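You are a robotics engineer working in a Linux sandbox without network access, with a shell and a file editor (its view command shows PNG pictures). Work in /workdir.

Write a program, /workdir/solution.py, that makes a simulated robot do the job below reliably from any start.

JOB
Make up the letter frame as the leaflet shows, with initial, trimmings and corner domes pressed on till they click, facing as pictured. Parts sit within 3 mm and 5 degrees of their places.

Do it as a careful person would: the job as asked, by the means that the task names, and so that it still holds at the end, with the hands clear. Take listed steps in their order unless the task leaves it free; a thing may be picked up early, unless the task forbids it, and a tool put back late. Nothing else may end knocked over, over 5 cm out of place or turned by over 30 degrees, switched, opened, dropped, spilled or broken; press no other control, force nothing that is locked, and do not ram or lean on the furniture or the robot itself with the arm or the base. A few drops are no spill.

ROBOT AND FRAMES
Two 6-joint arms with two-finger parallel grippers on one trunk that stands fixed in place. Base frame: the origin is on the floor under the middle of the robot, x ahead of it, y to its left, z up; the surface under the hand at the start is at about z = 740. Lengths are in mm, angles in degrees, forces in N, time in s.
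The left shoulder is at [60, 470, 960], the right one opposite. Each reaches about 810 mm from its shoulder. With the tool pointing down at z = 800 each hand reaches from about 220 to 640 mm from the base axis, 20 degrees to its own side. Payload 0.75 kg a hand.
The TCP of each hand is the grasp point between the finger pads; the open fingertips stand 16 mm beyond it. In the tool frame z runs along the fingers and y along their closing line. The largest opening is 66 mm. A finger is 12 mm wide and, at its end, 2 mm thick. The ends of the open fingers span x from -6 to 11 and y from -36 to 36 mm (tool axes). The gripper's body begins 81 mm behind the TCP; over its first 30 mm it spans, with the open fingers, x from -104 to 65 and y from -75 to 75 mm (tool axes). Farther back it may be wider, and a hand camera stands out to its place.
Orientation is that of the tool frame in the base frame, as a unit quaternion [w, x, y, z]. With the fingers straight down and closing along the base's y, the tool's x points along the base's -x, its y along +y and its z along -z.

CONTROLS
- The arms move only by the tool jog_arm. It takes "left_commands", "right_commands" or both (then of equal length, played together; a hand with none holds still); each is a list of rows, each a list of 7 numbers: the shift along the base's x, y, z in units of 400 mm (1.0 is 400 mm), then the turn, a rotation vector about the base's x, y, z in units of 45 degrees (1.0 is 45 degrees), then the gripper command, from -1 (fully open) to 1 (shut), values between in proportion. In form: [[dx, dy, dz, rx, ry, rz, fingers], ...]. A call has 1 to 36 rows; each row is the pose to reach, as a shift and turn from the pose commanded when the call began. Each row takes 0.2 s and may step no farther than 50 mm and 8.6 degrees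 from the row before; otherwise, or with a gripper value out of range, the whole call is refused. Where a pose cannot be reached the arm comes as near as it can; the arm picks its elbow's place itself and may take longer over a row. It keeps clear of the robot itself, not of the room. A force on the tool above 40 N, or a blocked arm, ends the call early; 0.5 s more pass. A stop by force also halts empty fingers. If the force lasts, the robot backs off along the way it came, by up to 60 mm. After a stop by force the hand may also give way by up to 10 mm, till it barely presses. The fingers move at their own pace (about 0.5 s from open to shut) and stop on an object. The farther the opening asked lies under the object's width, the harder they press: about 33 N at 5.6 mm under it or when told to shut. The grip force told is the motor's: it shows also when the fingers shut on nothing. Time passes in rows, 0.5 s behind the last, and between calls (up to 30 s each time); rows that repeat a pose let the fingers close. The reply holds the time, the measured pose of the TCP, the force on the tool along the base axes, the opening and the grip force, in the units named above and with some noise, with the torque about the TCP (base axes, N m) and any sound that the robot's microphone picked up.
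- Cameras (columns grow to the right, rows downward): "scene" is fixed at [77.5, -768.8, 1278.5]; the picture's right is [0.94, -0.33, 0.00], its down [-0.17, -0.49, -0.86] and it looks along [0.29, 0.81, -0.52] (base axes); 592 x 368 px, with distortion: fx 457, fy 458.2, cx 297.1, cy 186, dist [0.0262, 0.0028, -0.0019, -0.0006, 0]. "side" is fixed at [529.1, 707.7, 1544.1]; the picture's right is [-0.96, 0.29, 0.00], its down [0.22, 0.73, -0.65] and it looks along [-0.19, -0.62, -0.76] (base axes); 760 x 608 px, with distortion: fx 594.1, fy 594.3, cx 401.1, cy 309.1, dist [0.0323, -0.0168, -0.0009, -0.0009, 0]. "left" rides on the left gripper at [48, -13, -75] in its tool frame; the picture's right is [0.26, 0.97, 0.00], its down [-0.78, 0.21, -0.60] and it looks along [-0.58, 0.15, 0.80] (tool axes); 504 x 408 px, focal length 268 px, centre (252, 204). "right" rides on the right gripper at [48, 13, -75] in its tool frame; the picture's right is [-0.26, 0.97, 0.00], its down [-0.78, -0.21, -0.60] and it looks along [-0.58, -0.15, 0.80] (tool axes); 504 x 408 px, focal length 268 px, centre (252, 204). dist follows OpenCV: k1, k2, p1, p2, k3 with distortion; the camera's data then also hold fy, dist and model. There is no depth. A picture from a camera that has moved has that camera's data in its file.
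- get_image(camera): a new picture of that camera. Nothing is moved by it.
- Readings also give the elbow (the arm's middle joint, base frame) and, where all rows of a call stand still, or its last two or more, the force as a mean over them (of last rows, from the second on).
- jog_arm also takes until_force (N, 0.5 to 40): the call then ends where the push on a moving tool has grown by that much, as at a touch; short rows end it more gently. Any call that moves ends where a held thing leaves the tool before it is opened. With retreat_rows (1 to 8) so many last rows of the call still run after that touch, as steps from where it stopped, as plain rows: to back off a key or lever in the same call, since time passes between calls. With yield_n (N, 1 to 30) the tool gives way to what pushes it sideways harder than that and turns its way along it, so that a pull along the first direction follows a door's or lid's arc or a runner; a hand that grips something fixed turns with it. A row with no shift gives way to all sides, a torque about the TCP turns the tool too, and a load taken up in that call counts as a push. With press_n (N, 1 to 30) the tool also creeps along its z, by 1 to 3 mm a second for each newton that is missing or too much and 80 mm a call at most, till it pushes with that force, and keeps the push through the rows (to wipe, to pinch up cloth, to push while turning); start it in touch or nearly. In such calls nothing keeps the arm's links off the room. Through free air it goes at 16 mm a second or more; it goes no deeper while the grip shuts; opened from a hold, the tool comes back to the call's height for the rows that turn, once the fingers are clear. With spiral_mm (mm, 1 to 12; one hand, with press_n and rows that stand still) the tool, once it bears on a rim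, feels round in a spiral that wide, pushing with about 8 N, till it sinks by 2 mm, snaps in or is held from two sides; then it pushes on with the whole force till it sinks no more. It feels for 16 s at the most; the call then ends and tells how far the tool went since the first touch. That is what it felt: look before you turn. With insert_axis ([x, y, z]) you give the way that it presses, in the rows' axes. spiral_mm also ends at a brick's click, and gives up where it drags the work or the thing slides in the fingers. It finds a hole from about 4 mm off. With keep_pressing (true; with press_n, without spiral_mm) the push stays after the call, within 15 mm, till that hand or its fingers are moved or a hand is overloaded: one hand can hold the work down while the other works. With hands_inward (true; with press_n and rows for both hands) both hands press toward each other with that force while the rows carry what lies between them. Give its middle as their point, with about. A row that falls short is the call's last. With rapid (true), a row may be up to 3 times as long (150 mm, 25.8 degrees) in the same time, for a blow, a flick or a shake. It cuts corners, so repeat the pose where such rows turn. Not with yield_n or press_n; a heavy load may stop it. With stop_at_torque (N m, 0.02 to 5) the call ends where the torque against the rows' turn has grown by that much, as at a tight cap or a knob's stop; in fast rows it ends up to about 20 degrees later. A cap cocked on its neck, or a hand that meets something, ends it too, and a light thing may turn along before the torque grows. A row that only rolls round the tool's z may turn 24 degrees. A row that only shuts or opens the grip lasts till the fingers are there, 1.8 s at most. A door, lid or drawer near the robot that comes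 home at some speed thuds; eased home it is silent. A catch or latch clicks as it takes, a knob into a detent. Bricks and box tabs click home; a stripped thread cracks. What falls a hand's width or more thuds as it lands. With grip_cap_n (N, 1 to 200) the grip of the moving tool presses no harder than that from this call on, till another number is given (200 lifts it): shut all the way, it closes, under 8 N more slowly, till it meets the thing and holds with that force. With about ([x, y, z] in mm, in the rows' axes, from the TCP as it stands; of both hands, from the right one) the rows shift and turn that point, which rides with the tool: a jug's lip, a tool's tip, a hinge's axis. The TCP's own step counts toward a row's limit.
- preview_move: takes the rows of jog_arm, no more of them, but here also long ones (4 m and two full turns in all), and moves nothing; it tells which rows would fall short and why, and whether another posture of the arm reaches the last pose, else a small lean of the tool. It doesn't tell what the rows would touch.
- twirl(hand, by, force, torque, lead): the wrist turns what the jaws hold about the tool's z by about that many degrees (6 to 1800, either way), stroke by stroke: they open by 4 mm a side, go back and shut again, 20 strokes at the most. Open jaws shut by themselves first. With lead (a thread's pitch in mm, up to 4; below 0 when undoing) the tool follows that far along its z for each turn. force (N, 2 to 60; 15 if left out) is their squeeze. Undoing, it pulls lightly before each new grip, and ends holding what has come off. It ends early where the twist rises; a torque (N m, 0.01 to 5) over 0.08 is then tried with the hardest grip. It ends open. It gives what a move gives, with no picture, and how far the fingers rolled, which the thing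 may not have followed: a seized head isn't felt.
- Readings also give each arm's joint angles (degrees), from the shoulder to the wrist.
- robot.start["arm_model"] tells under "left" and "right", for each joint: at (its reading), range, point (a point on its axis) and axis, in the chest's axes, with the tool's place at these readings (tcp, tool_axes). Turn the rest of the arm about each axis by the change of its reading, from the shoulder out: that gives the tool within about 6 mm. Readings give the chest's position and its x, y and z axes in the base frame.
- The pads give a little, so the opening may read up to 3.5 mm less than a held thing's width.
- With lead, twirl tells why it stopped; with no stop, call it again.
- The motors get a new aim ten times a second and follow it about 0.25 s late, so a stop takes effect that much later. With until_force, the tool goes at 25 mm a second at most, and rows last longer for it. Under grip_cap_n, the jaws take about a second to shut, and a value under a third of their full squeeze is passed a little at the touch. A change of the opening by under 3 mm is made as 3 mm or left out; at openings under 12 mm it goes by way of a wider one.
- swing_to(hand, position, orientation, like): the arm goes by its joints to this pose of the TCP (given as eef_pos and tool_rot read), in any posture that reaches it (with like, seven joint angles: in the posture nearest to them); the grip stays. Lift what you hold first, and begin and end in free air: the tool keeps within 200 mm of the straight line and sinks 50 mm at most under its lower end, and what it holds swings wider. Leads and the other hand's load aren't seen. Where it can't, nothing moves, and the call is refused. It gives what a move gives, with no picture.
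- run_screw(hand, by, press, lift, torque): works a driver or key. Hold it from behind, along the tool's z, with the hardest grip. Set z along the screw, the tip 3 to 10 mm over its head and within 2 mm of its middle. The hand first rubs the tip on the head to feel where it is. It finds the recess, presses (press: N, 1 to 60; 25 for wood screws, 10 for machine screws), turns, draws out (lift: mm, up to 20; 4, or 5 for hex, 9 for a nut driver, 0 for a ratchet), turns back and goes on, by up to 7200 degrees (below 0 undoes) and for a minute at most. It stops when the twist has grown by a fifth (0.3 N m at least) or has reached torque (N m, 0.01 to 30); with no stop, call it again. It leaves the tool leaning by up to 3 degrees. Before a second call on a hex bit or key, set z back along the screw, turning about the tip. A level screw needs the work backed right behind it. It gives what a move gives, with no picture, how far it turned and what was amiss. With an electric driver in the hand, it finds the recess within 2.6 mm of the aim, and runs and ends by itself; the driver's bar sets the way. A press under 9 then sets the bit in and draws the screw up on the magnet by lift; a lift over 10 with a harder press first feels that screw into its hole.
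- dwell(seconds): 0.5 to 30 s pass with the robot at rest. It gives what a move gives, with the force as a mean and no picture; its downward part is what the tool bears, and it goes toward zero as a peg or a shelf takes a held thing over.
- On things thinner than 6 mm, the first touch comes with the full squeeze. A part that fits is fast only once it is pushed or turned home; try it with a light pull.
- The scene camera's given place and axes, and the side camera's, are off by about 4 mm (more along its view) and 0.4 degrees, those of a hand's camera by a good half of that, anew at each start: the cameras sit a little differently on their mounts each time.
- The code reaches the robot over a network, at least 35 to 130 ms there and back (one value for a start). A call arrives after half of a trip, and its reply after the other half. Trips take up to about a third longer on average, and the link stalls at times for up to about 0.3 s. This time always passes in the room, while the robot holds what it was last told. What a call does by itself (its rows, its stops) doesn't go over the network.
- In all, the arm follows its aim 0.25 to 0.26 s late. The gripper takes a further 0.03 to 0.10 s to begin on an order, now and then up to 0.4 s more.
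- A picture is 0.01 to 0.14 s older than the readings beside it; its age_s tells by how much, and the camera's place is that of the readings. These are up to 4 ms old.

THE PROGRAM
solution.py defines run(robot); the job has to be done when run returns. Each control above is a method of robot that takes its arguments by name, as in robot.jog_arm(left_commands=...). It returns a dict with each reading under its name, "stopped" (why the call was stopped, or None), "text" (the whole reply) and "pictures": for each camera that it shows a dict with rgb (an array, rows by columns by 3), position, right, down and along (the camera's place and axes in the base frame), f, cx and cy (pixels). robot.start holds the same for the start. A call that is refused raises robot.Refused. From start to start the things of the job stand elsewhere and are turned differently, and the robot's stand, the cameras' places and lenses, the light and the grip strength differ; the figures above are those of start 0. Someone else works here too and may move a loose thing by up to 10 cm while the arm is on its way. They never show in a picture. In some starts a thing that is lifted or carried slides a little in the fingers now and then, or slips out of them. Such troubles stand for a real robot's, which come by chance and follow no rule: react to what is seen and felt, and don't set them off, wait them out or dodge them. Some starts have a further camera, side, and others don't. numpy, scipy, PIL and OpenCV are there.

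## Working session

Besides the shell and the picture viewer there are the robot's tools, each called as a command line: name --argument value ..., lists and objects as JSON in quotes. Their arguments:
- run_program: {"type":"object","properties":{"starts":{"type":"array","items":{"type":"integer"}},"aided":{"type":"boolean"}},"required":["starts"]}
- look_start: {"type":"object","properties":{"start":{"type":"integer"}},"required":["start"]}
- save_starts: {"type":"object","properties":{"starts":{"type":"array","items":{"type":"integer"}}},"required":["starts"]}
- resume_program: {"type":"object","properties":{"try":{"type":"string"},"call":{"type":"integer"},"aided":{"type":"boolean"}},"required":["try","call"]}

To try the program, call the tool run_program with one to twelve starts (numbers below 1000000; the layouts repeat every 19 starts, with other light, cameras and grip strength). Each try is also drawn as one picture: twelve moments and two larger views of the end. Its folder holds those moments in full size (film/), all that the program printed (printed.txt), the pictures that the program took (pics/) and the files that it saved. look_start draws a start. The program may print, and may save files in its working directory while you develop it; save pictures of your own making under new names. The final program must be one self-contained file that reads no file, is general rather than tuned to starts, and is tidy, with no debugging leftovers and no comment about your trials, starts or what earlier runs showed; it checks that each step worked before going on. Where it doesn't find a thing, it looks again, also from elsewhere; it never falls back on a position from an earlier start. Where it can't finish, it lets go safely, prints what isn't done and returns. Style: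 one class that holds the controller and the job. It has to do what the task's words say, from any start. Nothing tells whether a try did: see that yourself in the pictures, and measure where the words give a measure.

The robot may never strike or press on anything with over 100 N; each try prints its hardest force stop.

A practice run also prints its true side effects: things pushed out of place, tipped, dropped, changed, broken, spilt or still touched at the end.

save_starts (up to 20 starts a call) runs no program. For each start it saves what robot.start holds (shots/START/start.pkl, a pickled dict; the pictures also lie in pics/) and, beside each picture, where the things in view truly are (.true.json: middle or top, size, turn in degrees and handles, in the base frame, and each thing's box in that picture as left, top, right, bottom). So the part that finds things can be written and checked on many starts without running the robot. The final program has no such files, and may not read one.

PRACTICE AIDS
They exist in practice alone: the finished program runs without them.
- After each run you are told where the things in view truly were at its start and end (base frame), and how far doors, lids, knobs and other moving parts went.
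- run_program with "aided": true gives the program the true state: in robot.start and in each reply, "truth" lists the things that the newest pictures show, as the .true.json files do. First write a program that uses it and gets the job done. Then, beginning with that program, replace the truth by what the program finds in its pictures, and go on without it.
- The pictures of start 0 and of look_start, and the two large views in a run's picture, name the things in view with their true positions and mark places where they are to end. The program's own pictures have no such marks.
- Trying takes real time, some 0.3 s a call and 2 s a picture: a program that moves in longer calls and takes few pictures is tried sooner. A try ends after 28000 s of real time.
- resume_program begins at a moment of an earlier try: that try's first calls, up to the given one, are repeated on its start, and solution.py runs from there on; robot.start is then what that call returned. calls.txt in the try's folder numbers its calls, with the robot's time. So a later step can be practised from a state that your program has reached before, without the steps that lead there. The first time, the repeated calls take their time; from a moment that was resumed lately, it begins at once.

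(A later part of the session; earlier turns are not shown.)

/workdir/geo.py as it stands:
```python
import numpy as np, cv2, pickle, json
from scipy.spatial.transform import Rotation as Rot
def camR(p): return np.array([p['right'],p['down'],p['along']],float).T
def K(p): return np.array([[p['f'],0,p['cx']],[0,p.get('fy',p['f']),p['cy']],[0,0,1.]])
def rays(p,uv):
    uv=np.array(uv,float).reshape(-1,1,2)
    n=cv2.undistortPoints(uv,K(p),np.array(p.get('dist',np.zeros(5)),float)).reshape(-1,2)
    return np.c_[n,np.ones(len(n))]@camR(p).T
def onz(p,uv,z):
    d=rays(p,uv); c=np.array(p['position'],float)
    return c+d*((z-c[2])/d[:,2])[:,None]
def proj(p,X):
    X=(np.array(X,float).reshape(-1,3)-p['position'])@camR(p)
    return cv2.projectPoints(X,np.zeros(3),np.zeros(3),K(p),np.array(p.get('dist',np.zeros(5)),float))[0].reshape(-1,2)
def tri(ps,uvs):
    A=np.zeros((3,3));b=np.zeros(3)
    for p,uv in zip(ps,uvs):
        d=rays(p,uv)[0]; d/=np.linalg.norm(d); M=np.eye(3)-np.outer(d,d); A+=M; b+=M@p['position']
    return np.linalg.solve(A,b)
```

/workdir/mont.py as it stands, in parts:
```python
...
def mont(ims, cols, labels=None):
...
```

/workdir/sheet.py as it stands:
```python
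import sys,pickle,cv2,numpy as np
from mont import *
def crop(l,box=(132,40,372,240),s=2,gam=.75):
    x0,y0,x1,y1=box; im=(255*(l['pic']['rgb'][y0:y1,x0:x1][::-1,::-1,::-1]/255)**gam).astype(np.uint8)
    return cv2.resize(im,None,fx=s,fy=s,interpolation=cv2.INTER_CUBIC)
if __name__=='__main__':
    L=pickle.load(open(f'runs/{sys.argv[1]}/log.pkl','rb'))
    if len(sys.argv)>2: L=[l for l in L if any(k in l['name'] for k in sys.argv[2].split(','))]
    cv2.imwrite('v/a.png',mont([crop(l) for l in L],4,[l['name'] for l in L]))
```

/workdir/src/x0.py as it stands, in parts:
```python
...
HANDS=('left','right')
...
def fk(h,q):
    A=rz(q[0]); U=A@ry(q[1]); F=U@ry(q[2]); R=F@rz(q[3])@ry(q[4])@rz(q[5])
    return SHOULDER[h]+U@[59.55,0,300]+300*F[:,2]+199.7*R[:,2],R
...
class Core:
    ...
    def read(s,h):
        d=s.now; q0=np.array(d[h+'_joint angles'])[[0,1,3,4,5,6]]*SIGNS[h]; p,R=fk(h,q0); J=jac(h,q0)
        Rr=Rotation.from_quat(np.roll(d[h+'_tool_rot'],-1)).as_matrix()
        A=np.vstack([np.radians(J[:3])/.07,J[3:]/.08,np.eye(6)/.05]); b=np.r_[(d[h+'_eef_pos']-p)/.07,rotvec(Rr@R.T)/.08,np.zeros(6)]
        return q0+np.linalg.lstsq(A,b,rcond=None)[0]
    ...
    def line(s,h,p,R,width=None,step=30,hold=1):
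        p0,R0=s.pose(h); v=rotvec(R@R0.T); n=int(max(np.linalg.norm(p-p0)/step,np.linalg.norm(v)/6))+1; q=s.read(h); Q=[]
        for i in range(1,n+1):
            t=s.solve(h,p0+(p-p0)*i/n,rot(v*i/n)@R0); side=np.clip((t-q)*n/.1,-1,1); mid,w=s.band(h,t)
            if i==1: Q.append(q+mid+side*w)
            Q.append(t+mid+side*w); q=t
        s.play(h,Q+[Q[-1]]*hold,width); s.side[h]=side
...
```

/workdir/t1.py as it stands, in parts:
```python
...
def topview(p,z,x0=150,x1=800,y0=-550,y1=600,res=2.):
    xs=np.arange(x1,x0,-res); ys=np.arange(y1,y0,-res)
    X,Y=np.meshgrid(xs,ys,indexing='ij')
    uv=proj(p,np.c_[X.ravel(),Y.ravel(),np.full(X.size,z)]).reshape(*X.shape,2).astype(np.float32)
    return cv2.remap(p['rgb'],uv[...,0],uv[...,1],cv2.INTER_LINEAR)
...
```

View /workdir/start0/pics/000_scene.png

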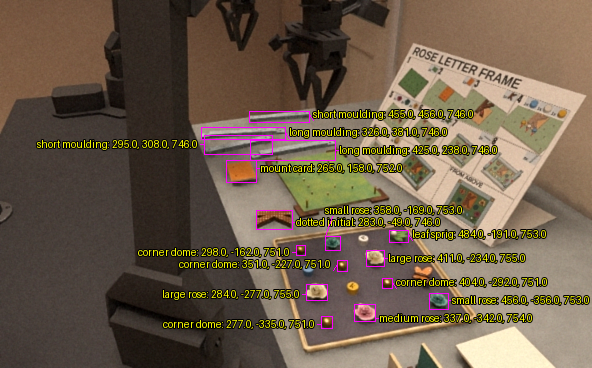

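View /workdir/start0/pics/000_side.png

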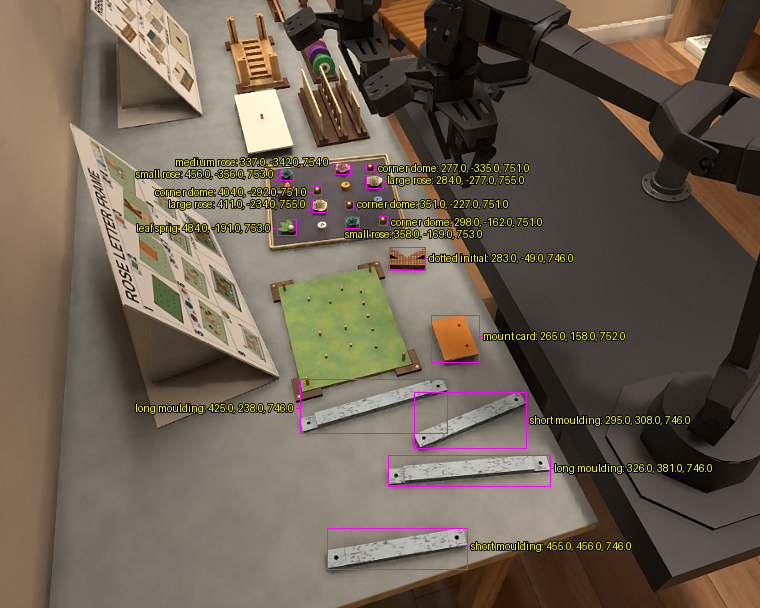

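```bash
cd /workdir; cat mont.py; ls shots/0 shots/0/pics; python -c "
import json,glob,pickle
for s in range(19):
    d=pickle.load(open(f'shots/{s}/start.pkl','rb'))
    T={}
    for f in glob.glob(f'shots/{s}/pics/*.true.json'):
        j=json.load(open(f))
        j=j if isinstance(j,list) else j.get('things',j)
        for t in j: T[(t['name'],tuple(round(x) for x in t['centre'][:2]))]=t
    print(s,list(d['pictures']),[(k[0][:7],k[1],round(t['yaw'])) for k,t in T.items() if 'rose' not in k[0] and 'sprig' not in k[0]])
" | cut -c1-700
```

```text
import cv2, numpy as np
def mont(ims, cols, labels=None):
    h=max(i.shape[0] for i in ims); w=max(i.shape[1] for i in ims)
    rows=(len(ims)+cols-1)//cols
    M=np.zeros((rows*h,cols*w,3),np.uint8)
    for k,i in enumerate(ims):
        i=i.copy()
        if i.ndim==2: i=cv2.cvtColor(i,cv2.COLOR_GRAY2BGR)
        if labels: cv2.putText(i,str(labels[k]),(4,16),0,0.55,(0,255,255),2)
        M[k//cols*h:k//cols*h+i.shape[0],k%cols*w:k%cols*w+i.shape[1]]=i
    return M
shots/0:
pics
start.pkl

shots/0/pics:
000_left.json
000_left.png
000_left.true.json
000_right.json
000_right.png
000_right.true.json
000_scene.json
000_scene.png
000_scene.true.json
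000_side.json
000_side.png
000_side.true.json
0 ['scene', 'right', 'left', 'side'] [('long mo', (425, 238), 1), ('short m', (295, 308), 7), ('long mo', (326, 381), 168), ('short m', (455, 456), -8), ('mount c', (265, 158), -4), ('dotted ', (283, -49), -108), ('corner ', (298, -162), -97), ('corner ', (277, -335), -97), ('corner ', (351, -227), -97), ('corner ', (404, -292), -97)]
1 ['scene', 'right', 'left', 'side'] [('long mo', (507, 230), -179), ('short m', (419, 453), 2), ('long mo', (415, 285), 5), ('short m', (516, 385), 7), ('mount c', (317, 170), -16), ('dotted ', (284, -64), 5), ('corner ', (382, -154), -79), ('corner ', (413, -325), -79), ('corner ', (451, -200), -79), ('corner ', (521, -247), -79)]
2 ['scene', 'right', 'left', 'side'] [('long mo', (492, 406), 8), ('short m', (312, 166), -90), ('long mo', (457, 471), 179), ('short m', (539, 278), 140), ('mount c', (377, 102), -8), ('dotted ', (351, -5), -67), ('corner ', (394, -172), -95), ('corner ', (378, -345), -95), ('corner ', (449, -235), -95), ('corner ', (503, -299), -95)]
3 ['scene', 'right', 'left', 'side'] [('long mo', (349, 239), 171), ('short m', (436, 297), 1), ('long mo', (376, 361), 1), ('short m', (317, 425), -5), ('mount c', (253, 106), -28), ('dotted ', (241, -18), 146), ('corner ', (287, -124), -89), ('corner ', (291, -298), -89), ('corner ', (348, -181), -89), ('corner ', (409, -238), -89)]
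4 ['scene', 'right', 'left', 'side'] [('long mo', (472, 252), 6), ('short m', (514, 314), -1), ('long mo', (406, 362), 5), ('short m', (660, 416), 163), ('mount c', (358, 123), -25), ('dotted ', (356, -26), -117), ('corner ', (358, -184), -76), ('corner ', (402, -352), -76), ('corner ', (431, -225), -76), ('corner ', (504, -266), -76)]
5 ['scene', 'right', 'left', 'side'] [('long mo', (564, 100), 0), ('short m', (456, 152), -4), ('long mo', (492, 214), -4), ('short m', (670, 285), 165), ('mount c', (360, 10), -17), ('dotted ', (334, -106), 108), ('corner ', (397, -355), -71), ('corner ', (454, -520), -71), ('corner ', (473, -391), -71), ('corner ', (548, -426), -71)]
6 ['scene', 'right', 'left', 'side'] [('long mo', (378, 240), -8), ('short m', (325, 302), 0), ('long mo', (370, 368), 0), ('short m', (370, 451), -171), ('mount c', (240, 144), 9), ('dotted ', (247, -26), 167), ('corner ', (355, -166), -87), ('corner ', (365, -340), -87), ('corner ', (418, -220), -87), ('corner ', (481, -275), -87)]
7 ['scene', 'right', 'left', 'side'] [('long mo', (487, 263), -3), ('short m', (443, 308), 1), ('long mo', (427, 371), -12), ('short m', (411, 447), 9), ('mount c', (312, 135), -20), ('dotted ', (320, 4), 151), ('corner ', (376, -172), -96), ('corner ', (357, -345), -96), ('corner ', (430, -237), -96), ('corner ', (483, -301), -96)]
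8 ['scene', 'right', 'left', 'side'] [('long mo', (412, 212), -3), ('short m', (382, 422), 9), ('long mo', (430, 299), 8), ('short m', (525, 362), -4), ('mount c', (335, 121), 7), ('dotted ', (305, -103), 19), ('corner ', (299, -212), -90), ('corner ', (300, -386), -90), ('corner ', (359, -269), -90), ('corner ', (420, -327), -90)]
9 ['scene', 'right', 'left', 'side'] [('long mo', (411, 249), 1), ('short m', (473, 297), -2), ('long mo', (425, 364), -1), ('short m', (381, 422), -170), ('mount c', (320, 88), -6), ('dotted ', (291, -14), 11), ('corner ', (339, -147), -101), ('corner ', (306, -318), -101), ('corner ', (387, -215), -101), ('corner ', (435, -283), -101)]
10 ['scene', 'right', 'left', 'side'] [('long mo', (427, 463), -176), ('short m', (573, 257), 159), ('long mo', (449, 374), -1), ('short m', (443, 414), -1), ('mount c', (313, 105), -10), ('dotted ', (280, -68), 179), ('corner ', (358, -175), -93), ('corner ', (349, -349), -93), ('corner ', (415, -236), -93), ('corner ', (472, -297), -93)]
11 ['scene', 'right', 'left', 'side'] [('long mo', (591, 177), -6), ('short m', (477, 236), -1), ('long mo', (551, 315), -5), ('short m', (576, 395), -5), ('mount c', (430, 58), 6), ('dotted ', (420, -83), -45), ('corner ', (479, -221), -87), ('corner ', (487, -395), -87), ('corner ', (542, -276), -87), ('corner ', (604, -332), -87)]
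12 ['scene', 'right', 'left', 'side'] [('long mo', (450, 324), 180), ('short m', (473, 138), 3), ('long mo', (330, 274), -6), ('short m', (356, 367), 176), ('mount c', (267, 70), 16), ('dotted ', (294, -78), 25), ('corner ', (298, -231), -92), ('corner ', (291, -405), -92), ('corner ', (356, -292), -92), ('corner ', (413, -352), -92)]
13 ['scene', 'right', 'left', 'side'] [('long mo', (347, 152), -5), ('short m', (392, 212), 5), ('long mo', (398, 261), -1), ('short m', (333, 323), -173), ('mount c', (291, -28), -8), ('dotted ', (297, -131), 93), ('corner ', (302, -240), -84), ('corner ', (319, -413), -84), ('corner ', (368, -292), -84), ('corner ', (433, -344), -84)]
14 ['scene', 'right', 'left', 'side'] [('long mo', (550, 198), -174), ('short m', (473, 252), 4), ('long mo', (430, 303), 1), ('short m', (510, 343), 0), ('mount c', (361, 96), 25), ('dotted ', (383, -43), -8), ('corner ', (412, -187), -90), ('corner ', (411, -361), -90), ('corner ', (472, -246), -90), ('corner ', (532, -304), -90)]
15 ['scene', 'right', 'left', 'side'] [('long mo', (533, 185), 12), ('short m', (468, 260), -5), ('long mo', (400, 317), 5), ('short m', (630, 382), -173), ('mount c', (351, 89), -21), ('dotted ', (340, -17), -99), ('corner ', (419, -202), -87), ('corner ', (428, -376), -87), ('corner ', (482, -257), -87), ('corner ', (545, -312), -87)]
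16 ['scene', 'right', 'left', 'side'] [('long mo', (514, 143), 15), ('short m', (462, 237), -180), ('long mo', (473, 355), 1), ('short m', (453, 307), -4), ('mount c', (365, -2), 3), ('dotted ', (345, -111), 1), ('corner ', (402, -293), -80), ('corner ', (431, -465), -80), ('corner ', (471, -340), -80), ('corner ', (540, -388), -80)]
17 ['scene', 'right', 'left', 'side'] [('long mo', (440, 282), -170), ('short m', (523, 357), -2), ('long mo', (484, 443), -2), ('short m', (494, 505), -175), ('mount c', (317, 139), -22), ('dotted ', (323, 29), 100), ('corner ', (301, -98), -87), ('corner ', (311, -272), -87), ('corner ', (364, -153), -87), ('corner ', (428, -207), -87)]
18 ['scene', 'right', 'left', 'side'] [('long mo', (490, 225), 3), ('short m', (458, 312), -4), ('long mo', (471, 489), 179), ('short m', (534, 363), 0), ('mount c', (428, 123), 6), ('dotted ', (431, 5), 153), ('corner ', (412, -173), -87), ('corner ', (422, -347), -87), ('corner ', (475, -228), -87), ('corner ', (539, -282), -87)]
```

```bash
cd /workdir; python -c "
import pickle,glob
for r in ['004','009','010','011','012']:
    import os
    f=f'runs/{r}_start0/log.pkl'
    if os.path.exists(f):
        L=pickle.load(open(f,'rb')); print(r,[l['name'] for l in L])
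" | cut -c1-1200; python sheet.py 012_start0 card,initial,moulding
```

```text
004 ['tray', 't0', 't1', 't2', 't3', 't4', 't5', 'u0', 'u1', 'u2', 'u3', 'K', 'b0', 'b2', 'b3', 'b4', 'b5', 'b6', 'card', 'card2', 'm0', 'm1', 'm2']
009 ['above', 'at', 'shut', 'lift', 'over', 'hover', 'hover', 'pressed', 'after']
010 ['above', 'at', 'shut', 'lift', 'over', 'hover', 'hover', 'pressed', 'after']
011 ['white bead above', 'white bead at', 'white bead shut', 'white bead lift', 'white bead hover', 'white bead on', 'white bead pressed', 'white bead after', 'small rose above', 'small rose at', 'small rose shut', 'small rose lift', 'small rose hover', 'small rose on', 'small rose pressed', 'small rose after', 'corner dome above', 'corner dome at', 'corner dome shut', 'corner dome lift', 'corner dome hover', 'corner dome on', 'corner dome pressed', 'corner dome after']
012 ['mount card above', 'mount card at', 'mount card shut', 'mount card lift', 'mount card hover', 'mount card on', 'mount card pressed', 'mount card after', 'dotted initial above', 'dotted initial at', 'dotted initial shut', 'dotted initial lift', 'dotted initial hover', 'dotted initial on', 'dotted initial pressed', 'dotted initial after', 'large rose above', 'large rose at', 'large rose shut', 'large rose lift', 'large rose after', 'leaf sprig probe -47 20 -2', 'leaf sprig probe -47 0 0', 'leaf sprig probe 133 15 0', 'butterfly probe 53 10 0', 'butterfly probe -37 10 0', 'long moulding above', 'long moulding at', 'long moulding shut', 'long moulding lift', 'long moulding hover', 'long moulding on', 'long moulding pressed', 'long moulding after']
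```

View /workdir/v/a.png

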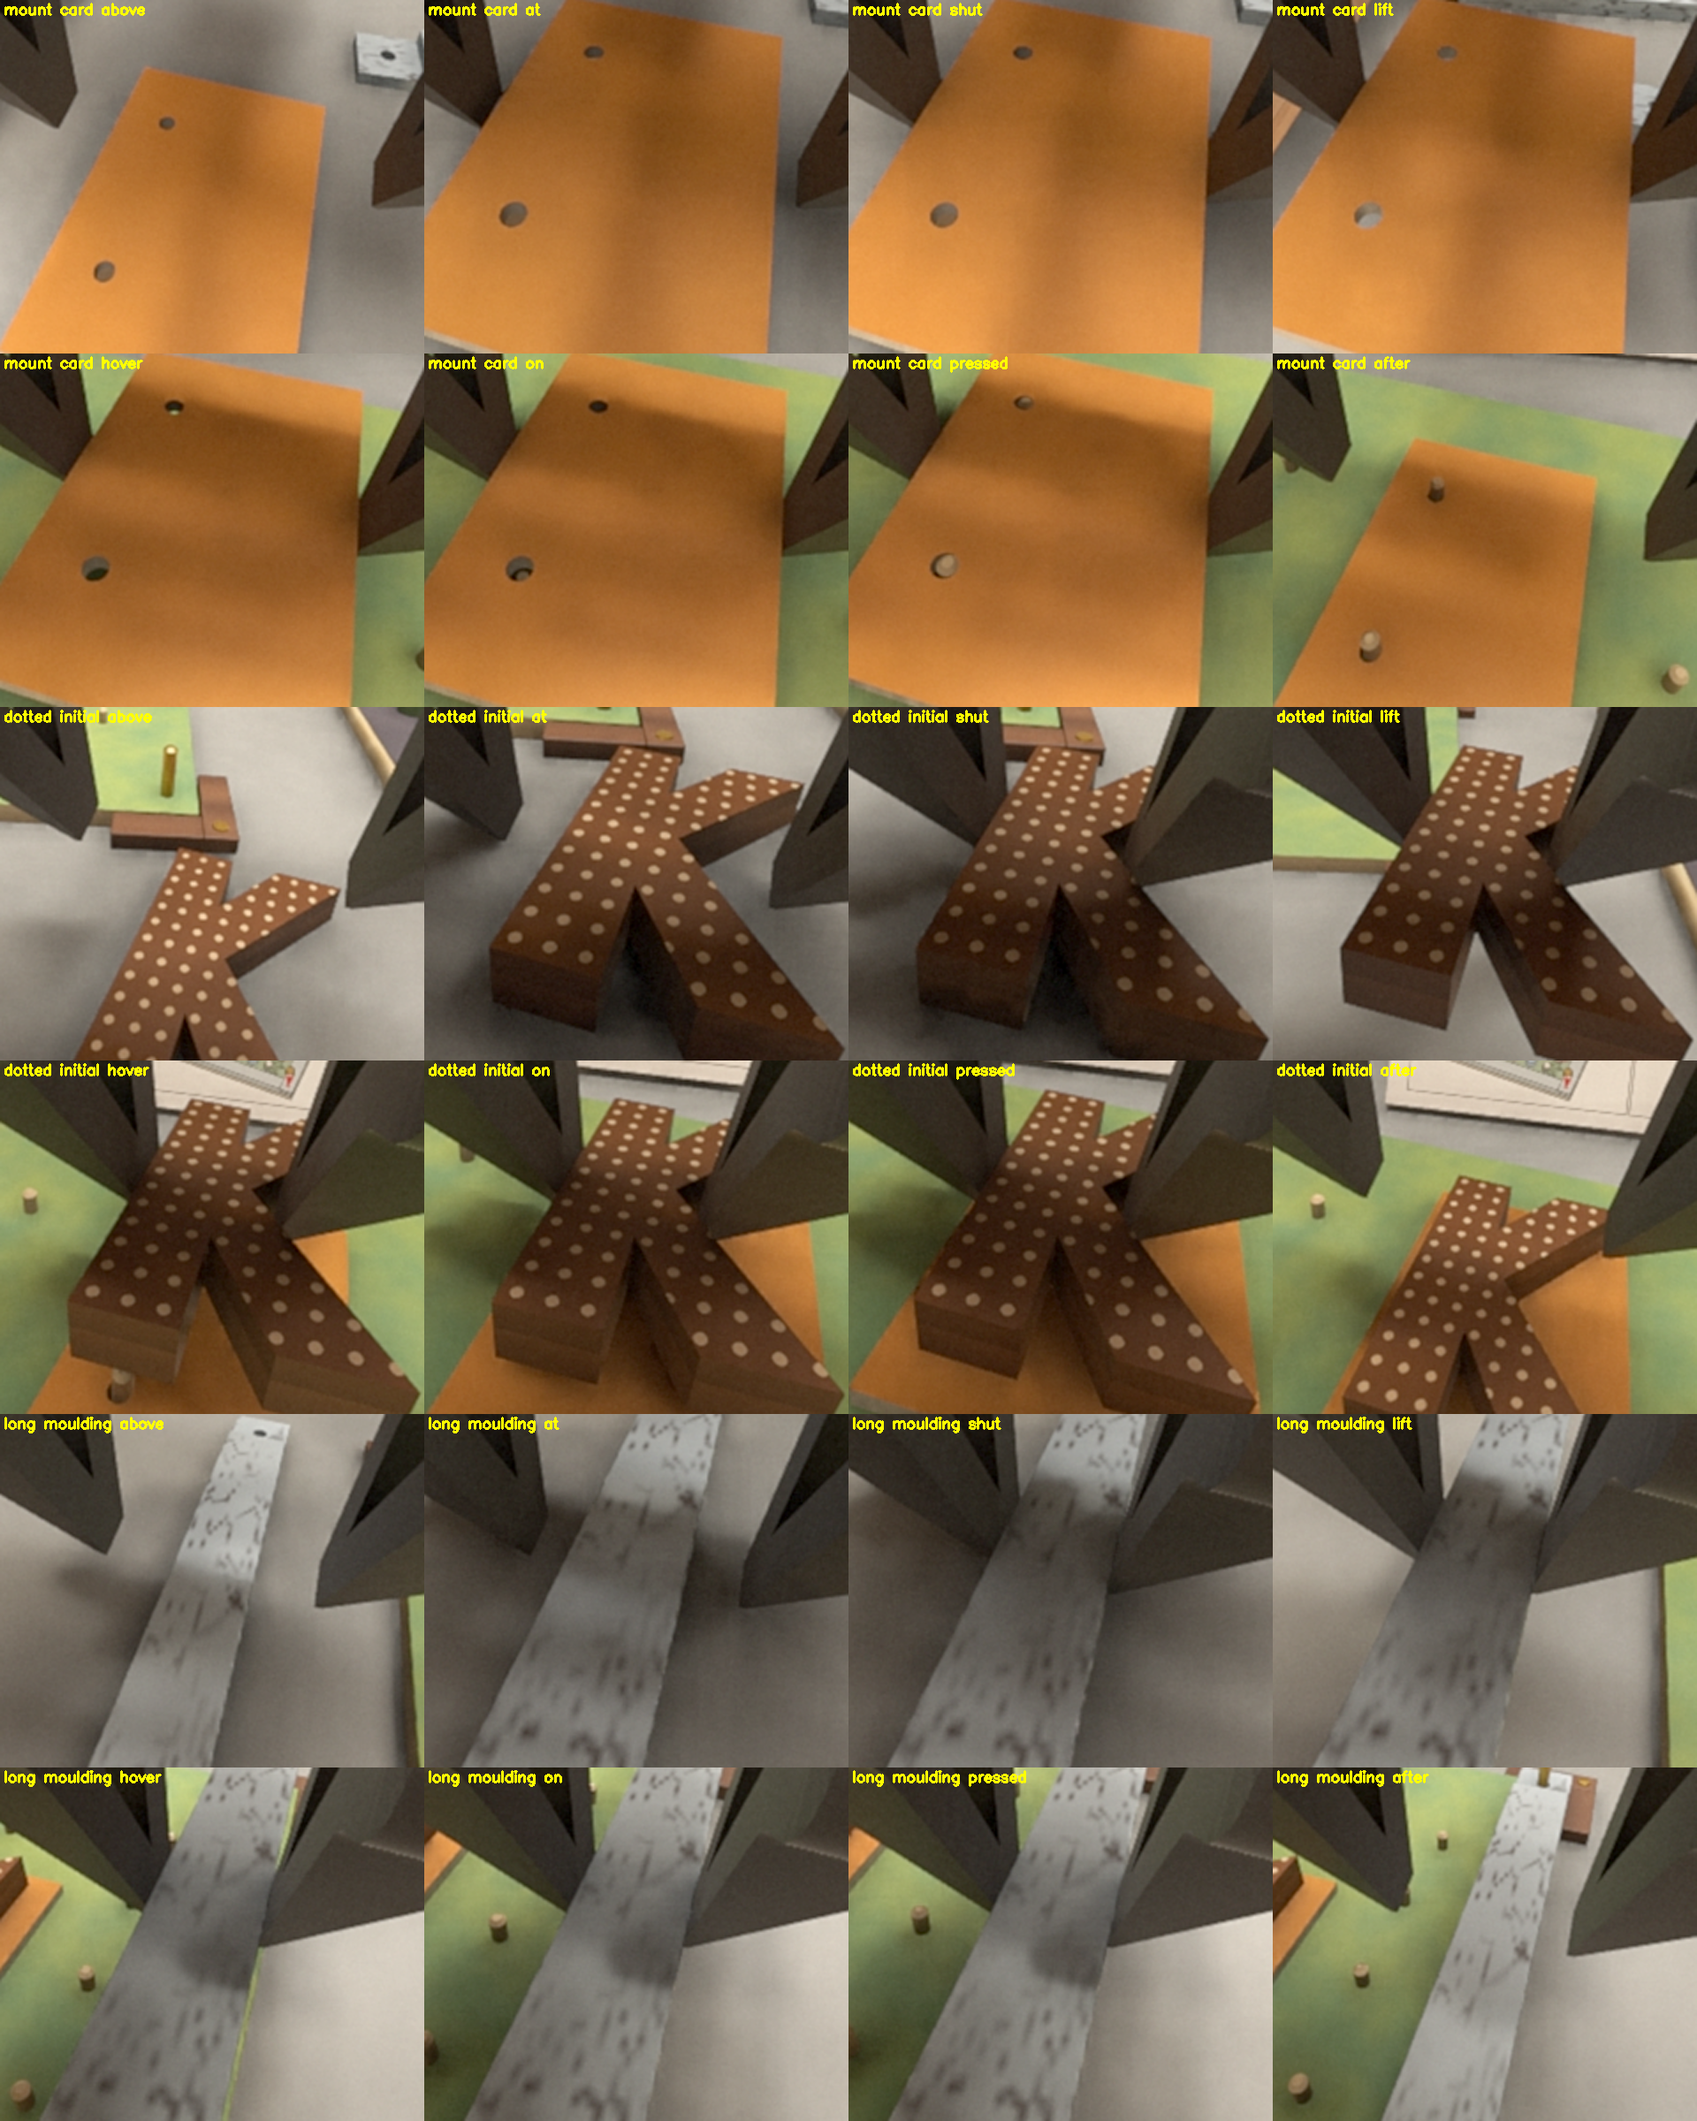

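```bash
cd /workdir; python -c "
import pickle,cv2,numpy as np
from mont import *
from sheet import crop
L=pickle.load(open('runs/011_start0/log.pkl','rb'))+pickle.load(open('runs/012_start0/log.pkl','rb'))
L=[l for l in L if (any(k in l['name'] for k in ['above','lift','hover','after']) and any(k in l['name'] for k in ['bead','rose','dome'])) or 'probe' in l['name']]
cv2.imwrite('v/a.png',mont([crop(l,(162,50,342,210)) for l in L],4,[l['name'] for l in L]))
L=pickle.load(open('runs/004_start0/log.pkl','rb'))
L=[l for l in L if l['name'] in ['tray','t0','t3','m0','card2','b0']]
cv2.imwrite('v/b.png',mont([np.ascontiguousarray(l['pic']['rgb'][::-1,::-1,::-1]) for l in L],3,[l['name'] for l in L]))
"
```

```text
(no output)
```

View /workdir/v/a.png

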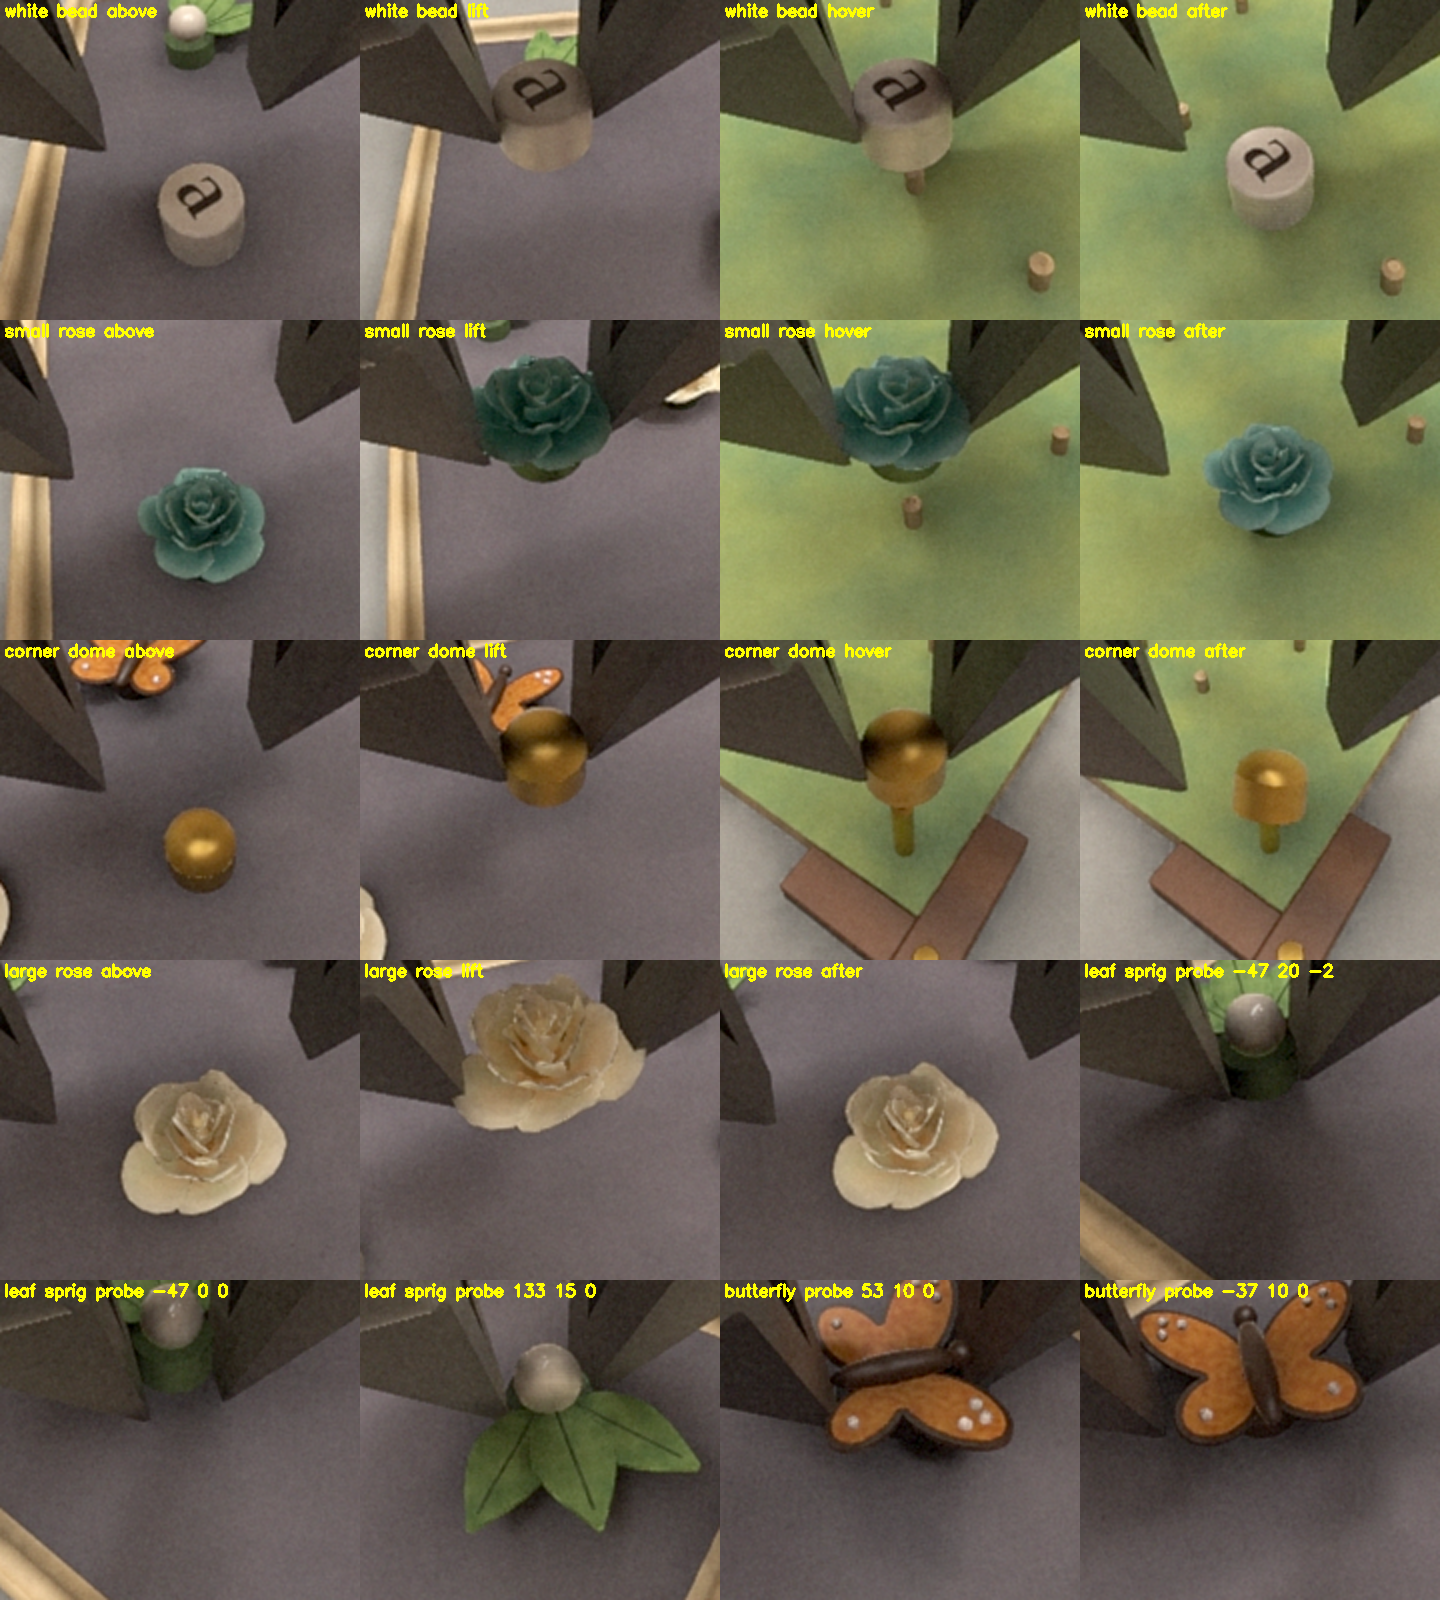

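View /workdir/v/b.png

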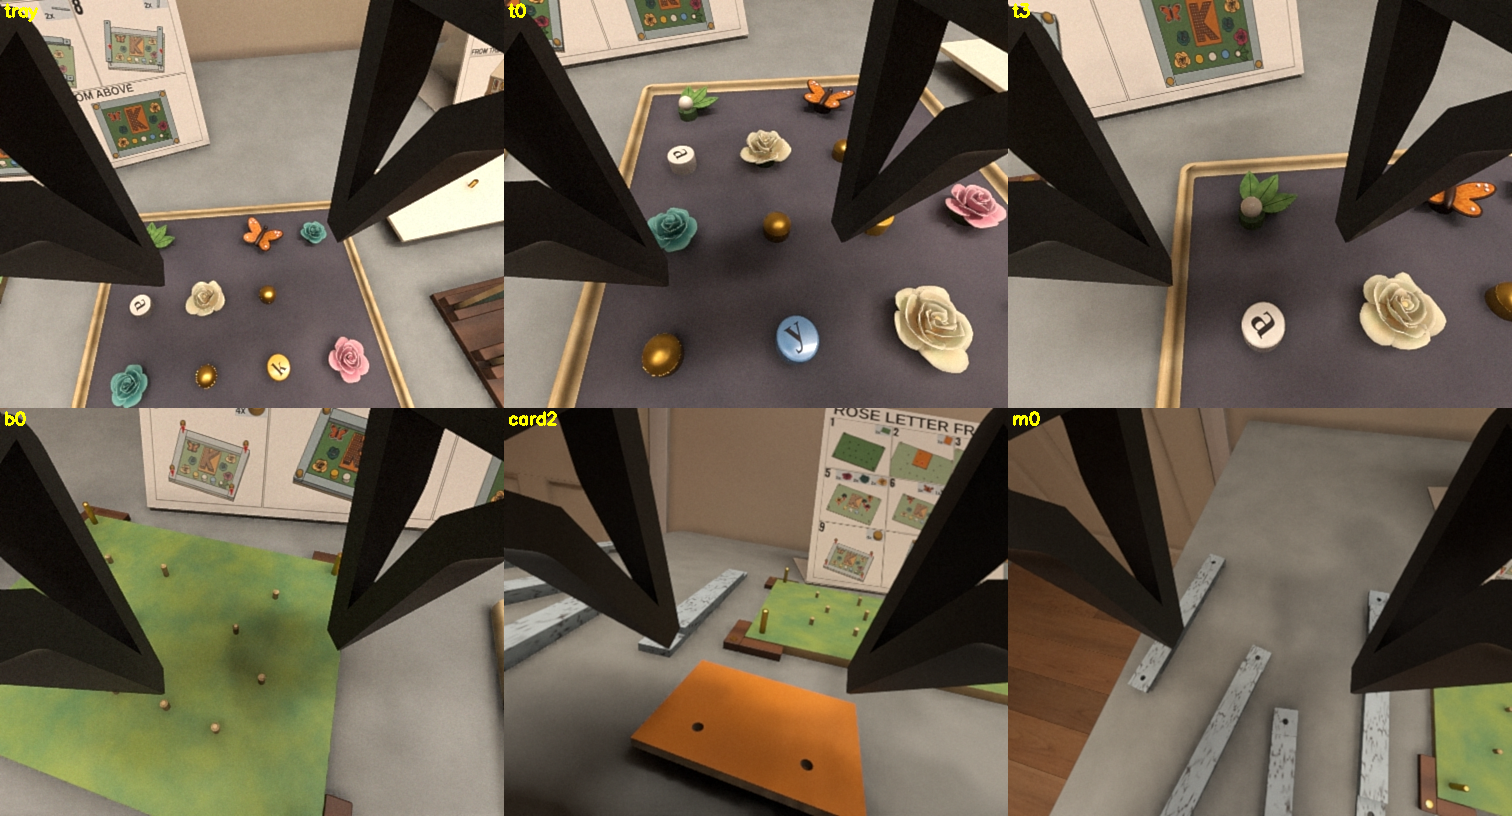

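```bash
cd /workdir; python -c "
import pickle
d=pickle.load(open('shots/0/start.pkl','rb'))
for h in ('left','right'):
    m=d['arm_model'][h]
    print(h, m if not isinstance(m,dict) else {k:v for k,v in m.items()})
print(d.keys())
" | cut -c1-2500; cat dry.py | head -60
```

```text
left {'at': [59.99, 12.38, 0.0, 72.31, 0.02, 96.1, 59.86], 'range': [[-175.0, 175.0], [-104.0, 70.0], [0.0, 0.0], [2.0, 178.0], [-175.0, 175.0], [-105.0, 126.0], [-175.0, 175.0]], 'point': [[60.0, 470.0, -48.0], [60.0, 470.0, 0.0], [60.0, 470.0, 0.0], [121.2, 363.9, 280.3], [220.8, 191.5, 298.8], [270.6, 105.3, 308.0], [269.9, 106.5, 203.3]], 'axis': [[0.0, 0.0, -1.0], [0.866, 0.5001, 0.0], [0.0, 0.0, 0.0], [0.866, 0.5001, 0.0], [-0.4979, 0.8623, -0.0926], [0.866, 0.5001, -0.0003], [0.0072, -0.0118, 0.9999]], 'slides': [False, False, False, False, False, False, False], 'tcp': [269.3, 107.6, 108.3], 'tool_axes': [[-1.0, 0.0015, 0.0064], [0.0015, 0.9999, 0.0118], [-0.0064, 0.0118, -0.9999]]}
right {'at': [50.85, 11.25, 0.0, 80.79, 0.01, 88.57, 50.72], 'range': [[-175.0, 175.0], [-104.0, 70.0], [0.0, 0.0], [2.0, 178.0], [-175.0, 175.0], [-105.0, 126.0], [-175.0, 175.0]], 'point': [[60.0, -470.0, -48.1], [60.0, -470.0, 0.0], [60.0, -470.0, 0.0], [133.8, -379.3, 282.6], [260.0, -224.3, 275.5], [323.1, -146.8, 272.0], [322.4, -147.7, 167.2]], 'axis': [[0.0, 0.0, 1.0], [-0.7755, 0.6314, 0.0], [0.0, 0.0, 0.0], [-0.7755, 0.6314, 0.0], [0.631, 0.775, -0.0356], [-0.7754, 0.6314, 0.0001], [-0.0068, -0.0081, -0.9999]], 'slides': [False, False, False, False, False, False, False], 'tcp': [321.9, -148.5, 72.2], 'tool_axes': [[-1.0, -0.0014, 0.006], [-0.0014, 1.0, -0.0081], [-0.006, -0.0081, -1.0]]}
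dict_keys(['stopped', 'text', 'time_s', 'left_eef_pos', 'left_tool_rot', 'left_ft_force', 'left_moment', 'left_gripper_width', 'left_gripper_force', 'left_joint angles', 'left_elbow', 'right_eef_pos', 'right_tool_rot', 'right_ft_force', 'right_moment', 'right_gripper_width', 'right_gripper_force', 'right_joint angles', 'right_elbow', 'chest position', 'chest axes', 'pictures', 'arm_model'])
exec(open('solution.py').read())
class F:
    start=pickle.load(open('shots/0/start.pkl','rb'))
    def jog_arm(s,**k): return s.start
    def get_image(s,**k): return s.start
np.set_printoptions(precision=1,suppress=True)
run(F())
```

```bash
cd /workdir; cat > t13.py <<'E'
from t1 import *
exec(open('src/x0.py').read())
B=pickle.load(open('boards.pkl','rb')); ims=[]
for s in range(19):
    d=pickle.load(open(f'shots/{s}/start.pkl','rb')); P=d['pictures']; cx,cy,_=B[s]
    o=[]
    for h in HANDS:
        c=Core(type('R',(),{'start':d})); q=c.read(h); o.append(np.round(fk(h,q)[0]-d[h+'_eef_pos'],1)); 
    print(s,d['chest position'],np.round(np.array(d['chest axes'])-np.eye(3),3).max(),o,np.round(d['left_eef_pos']),np.round(d['right_eef_pos']),P['scene']['position'],P['left']['f'],P['left']['rgb'].shape)
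    t=topview(P['side'],740,cx-350,cx+300,cy-750,cy+520,3.4)[...,::-1].copy()
    for x in (90,120,150): cv2.line(t,(0,int((300-x)/3.4)),(12,int((300-x)/3.4)),(0,0,255))
    ims.append(t)
cv2.imwrite('v/a.png',mont(ims,4,list(range(19))))
E
python t13.py
```

```text
0 [-0.1, -0.1, 959.9] 0.0 [array([ 0., -0., -0.]), array([-0., -0.,  0.])] [ 269.  108. 1068.] [ 322. -148. 1032.] [  77.5 -768.8 1278.5] 267.5 (408, 504, 3)
1 [0.1, 0.2, 960.1] 0.0 [array([ 0., -0.,  0.]), array([ 0.,  0., -0.])] [ 340.   98. 1004.] [ 263. -122. 1071.] [ 155.  -604.2 1494.4] 267.5 (408, 504, 3)
2 [0.2, 0.0, 960.2] 0.0 [array([ 0., -0.,  0.]), array([ 0., -0.,  0.])] [ 338.  105. 1009.] [ 449. -270.  974.] [  238.8 -1188.3  1157. ] 267.5 (408, 504, 3)
3 [-0.2, -0.1, 959.8] 0.0 [array([ 0., -0.,  0.]), array([0., 0., 0.])] [ 342.   88. 1026.] [ 326. -138. 1007.] [ 291.   783.8 1440.6] 267.5 (408, 504, 3)
4 [-0.0, -0.2, 960.0] 0.0 [array([ 0., -0.,  0.]), array([0., 0., 0.])] [ 282.   69. 1077.] [ 376. -183.  978.] [ 144.2  711.9 1521.3] 267.5 (408, 504, 3)
5 [0.0, -0.0, 960.0] 0.0 [array([ 0., -0., -0.]), array([-0., -0.,  0.])] [289. -12. 946.] [ 344. -302. 1075.] [ 326.9  176.5 1829.6] 267.5 (408, 504, 3)
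6 [-0.2, -0.1, 959.9] 0.0 [array([ 0., -0.,  0.]), array([-0., -0.,  0.])] [ 282.   68. 1072.] [ 314. -163. 1061.] [ 223.  -738.2 1431.3] 267.5 (408, 504, 3)
7 [-0.1, -0.0, 960.1] 0.0 [array([-0., -0.,  0.]), array([0., 0., 0.])] [ 278.   83. 1069.] [ 369. -196. 1038.] [  65.4 -811.9 1124.1] 267.5 (408, 504, 3)
8 [-0.0, 0.1, 960.1] 0.0 [array([-0., -0., -0.]), array([-0.,  0.,  0.])] [ 344.   84. 1026.] [ 391. -307. 1018.] [ 237.6 -837.6 1190.9] 267.5 (408, 504, 3)
9 [0.1, 0.0, 960.1] 0.0 [array([ 0., -0.,  0.]), array([ 0., -0., -0.])] [ 338.  106. 1025.] [ 365. -203. 1014.] [ 764.3  513.3 1588.2] 267.5 (408, 504, 3)
10 [0.1, -0.0, 960.0] 0.0 [array([-0., -0.,  0.]), array([ 0., -0.,  0.])] [ 335.  116. 1000.] [ 307. -176. 1066.] [  68.5 -782.1 1231.8] 267.5 (408, 504, 3)
11 [0.1, 0.0, 960.0] 0.0 [array([-0.,  0., -0.]), array([-0., -0.,  0.])] [ 348.   68. 1015.] [ 356. -218. 1038.] [ 884.7 -516.  1576. ] 267.5 (408, 504, 3)
12 [-0.2, -0.0, 960.1] 0.0 [array([-0., -0., -0.]), array([ 0., -0.,  0.])] [ 286.   47. 1058.] [ 333. -253. 1041.] [-331.7 -481.2 1371.8] 267.5 (408, 504, 3)
13 [0.1, -0.0, 960.0] 0.0 [array([ 0., -0.,  0.]), array([-0., -0.,  0.])] [352.  32. 982.] [ 362. -291. 1068.] [ 743.5 -634.3 1440.9] 267.5 (408, 504, 3)
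14 [-0.1, -0.0, 959.9] 0.0 [array([ 0., -0., -0.]), array([-0., -0.,  0.])] [ 339.  104. 1005.] [ 449. -287. 1009.] [  50.3  375.6 1655.6] 267.5 (408, 504, 3)
15 [0.0, 0.1, 959.9] 0.0 [array([ 0., -0.,  0.]), array([-0.,  0.,  0.])] [ 345.   80. 1025.] [ 368. -198. 1019.] [ 140.3 -343.8 2128.7] 267.5 (408, 504, 3)
16 [-0.0, -0.0, 960.1] 0.0 [array([ 0., -0.,  0.]), array([-0., -0.,  0.])] [354.   7. 985.] [ 461. -363.  989.] [ 242.4  -51.4 1831.7] 267.5 (408, 504, 3)
17 [-0.0, -0.1, 959.9] 0.0 [array([-0.,  0.,  0.]), array([0., 0., 0.])] [ 268.  111. 1072.] [ 279.  -81. 1073.] [ 148.8  822.9 1440.1] 267.5 (408, 504, 3)
18 [0.0, 0.1, 960.1] 0.0 [array([-0., -0.,  0.]), array([-0., -0., -0.])] [ 338.  106. 1026.] [ 375. -184.  995.] [-201.2 -373.6 1373.2] 267.5 (408, 504, 3)
```

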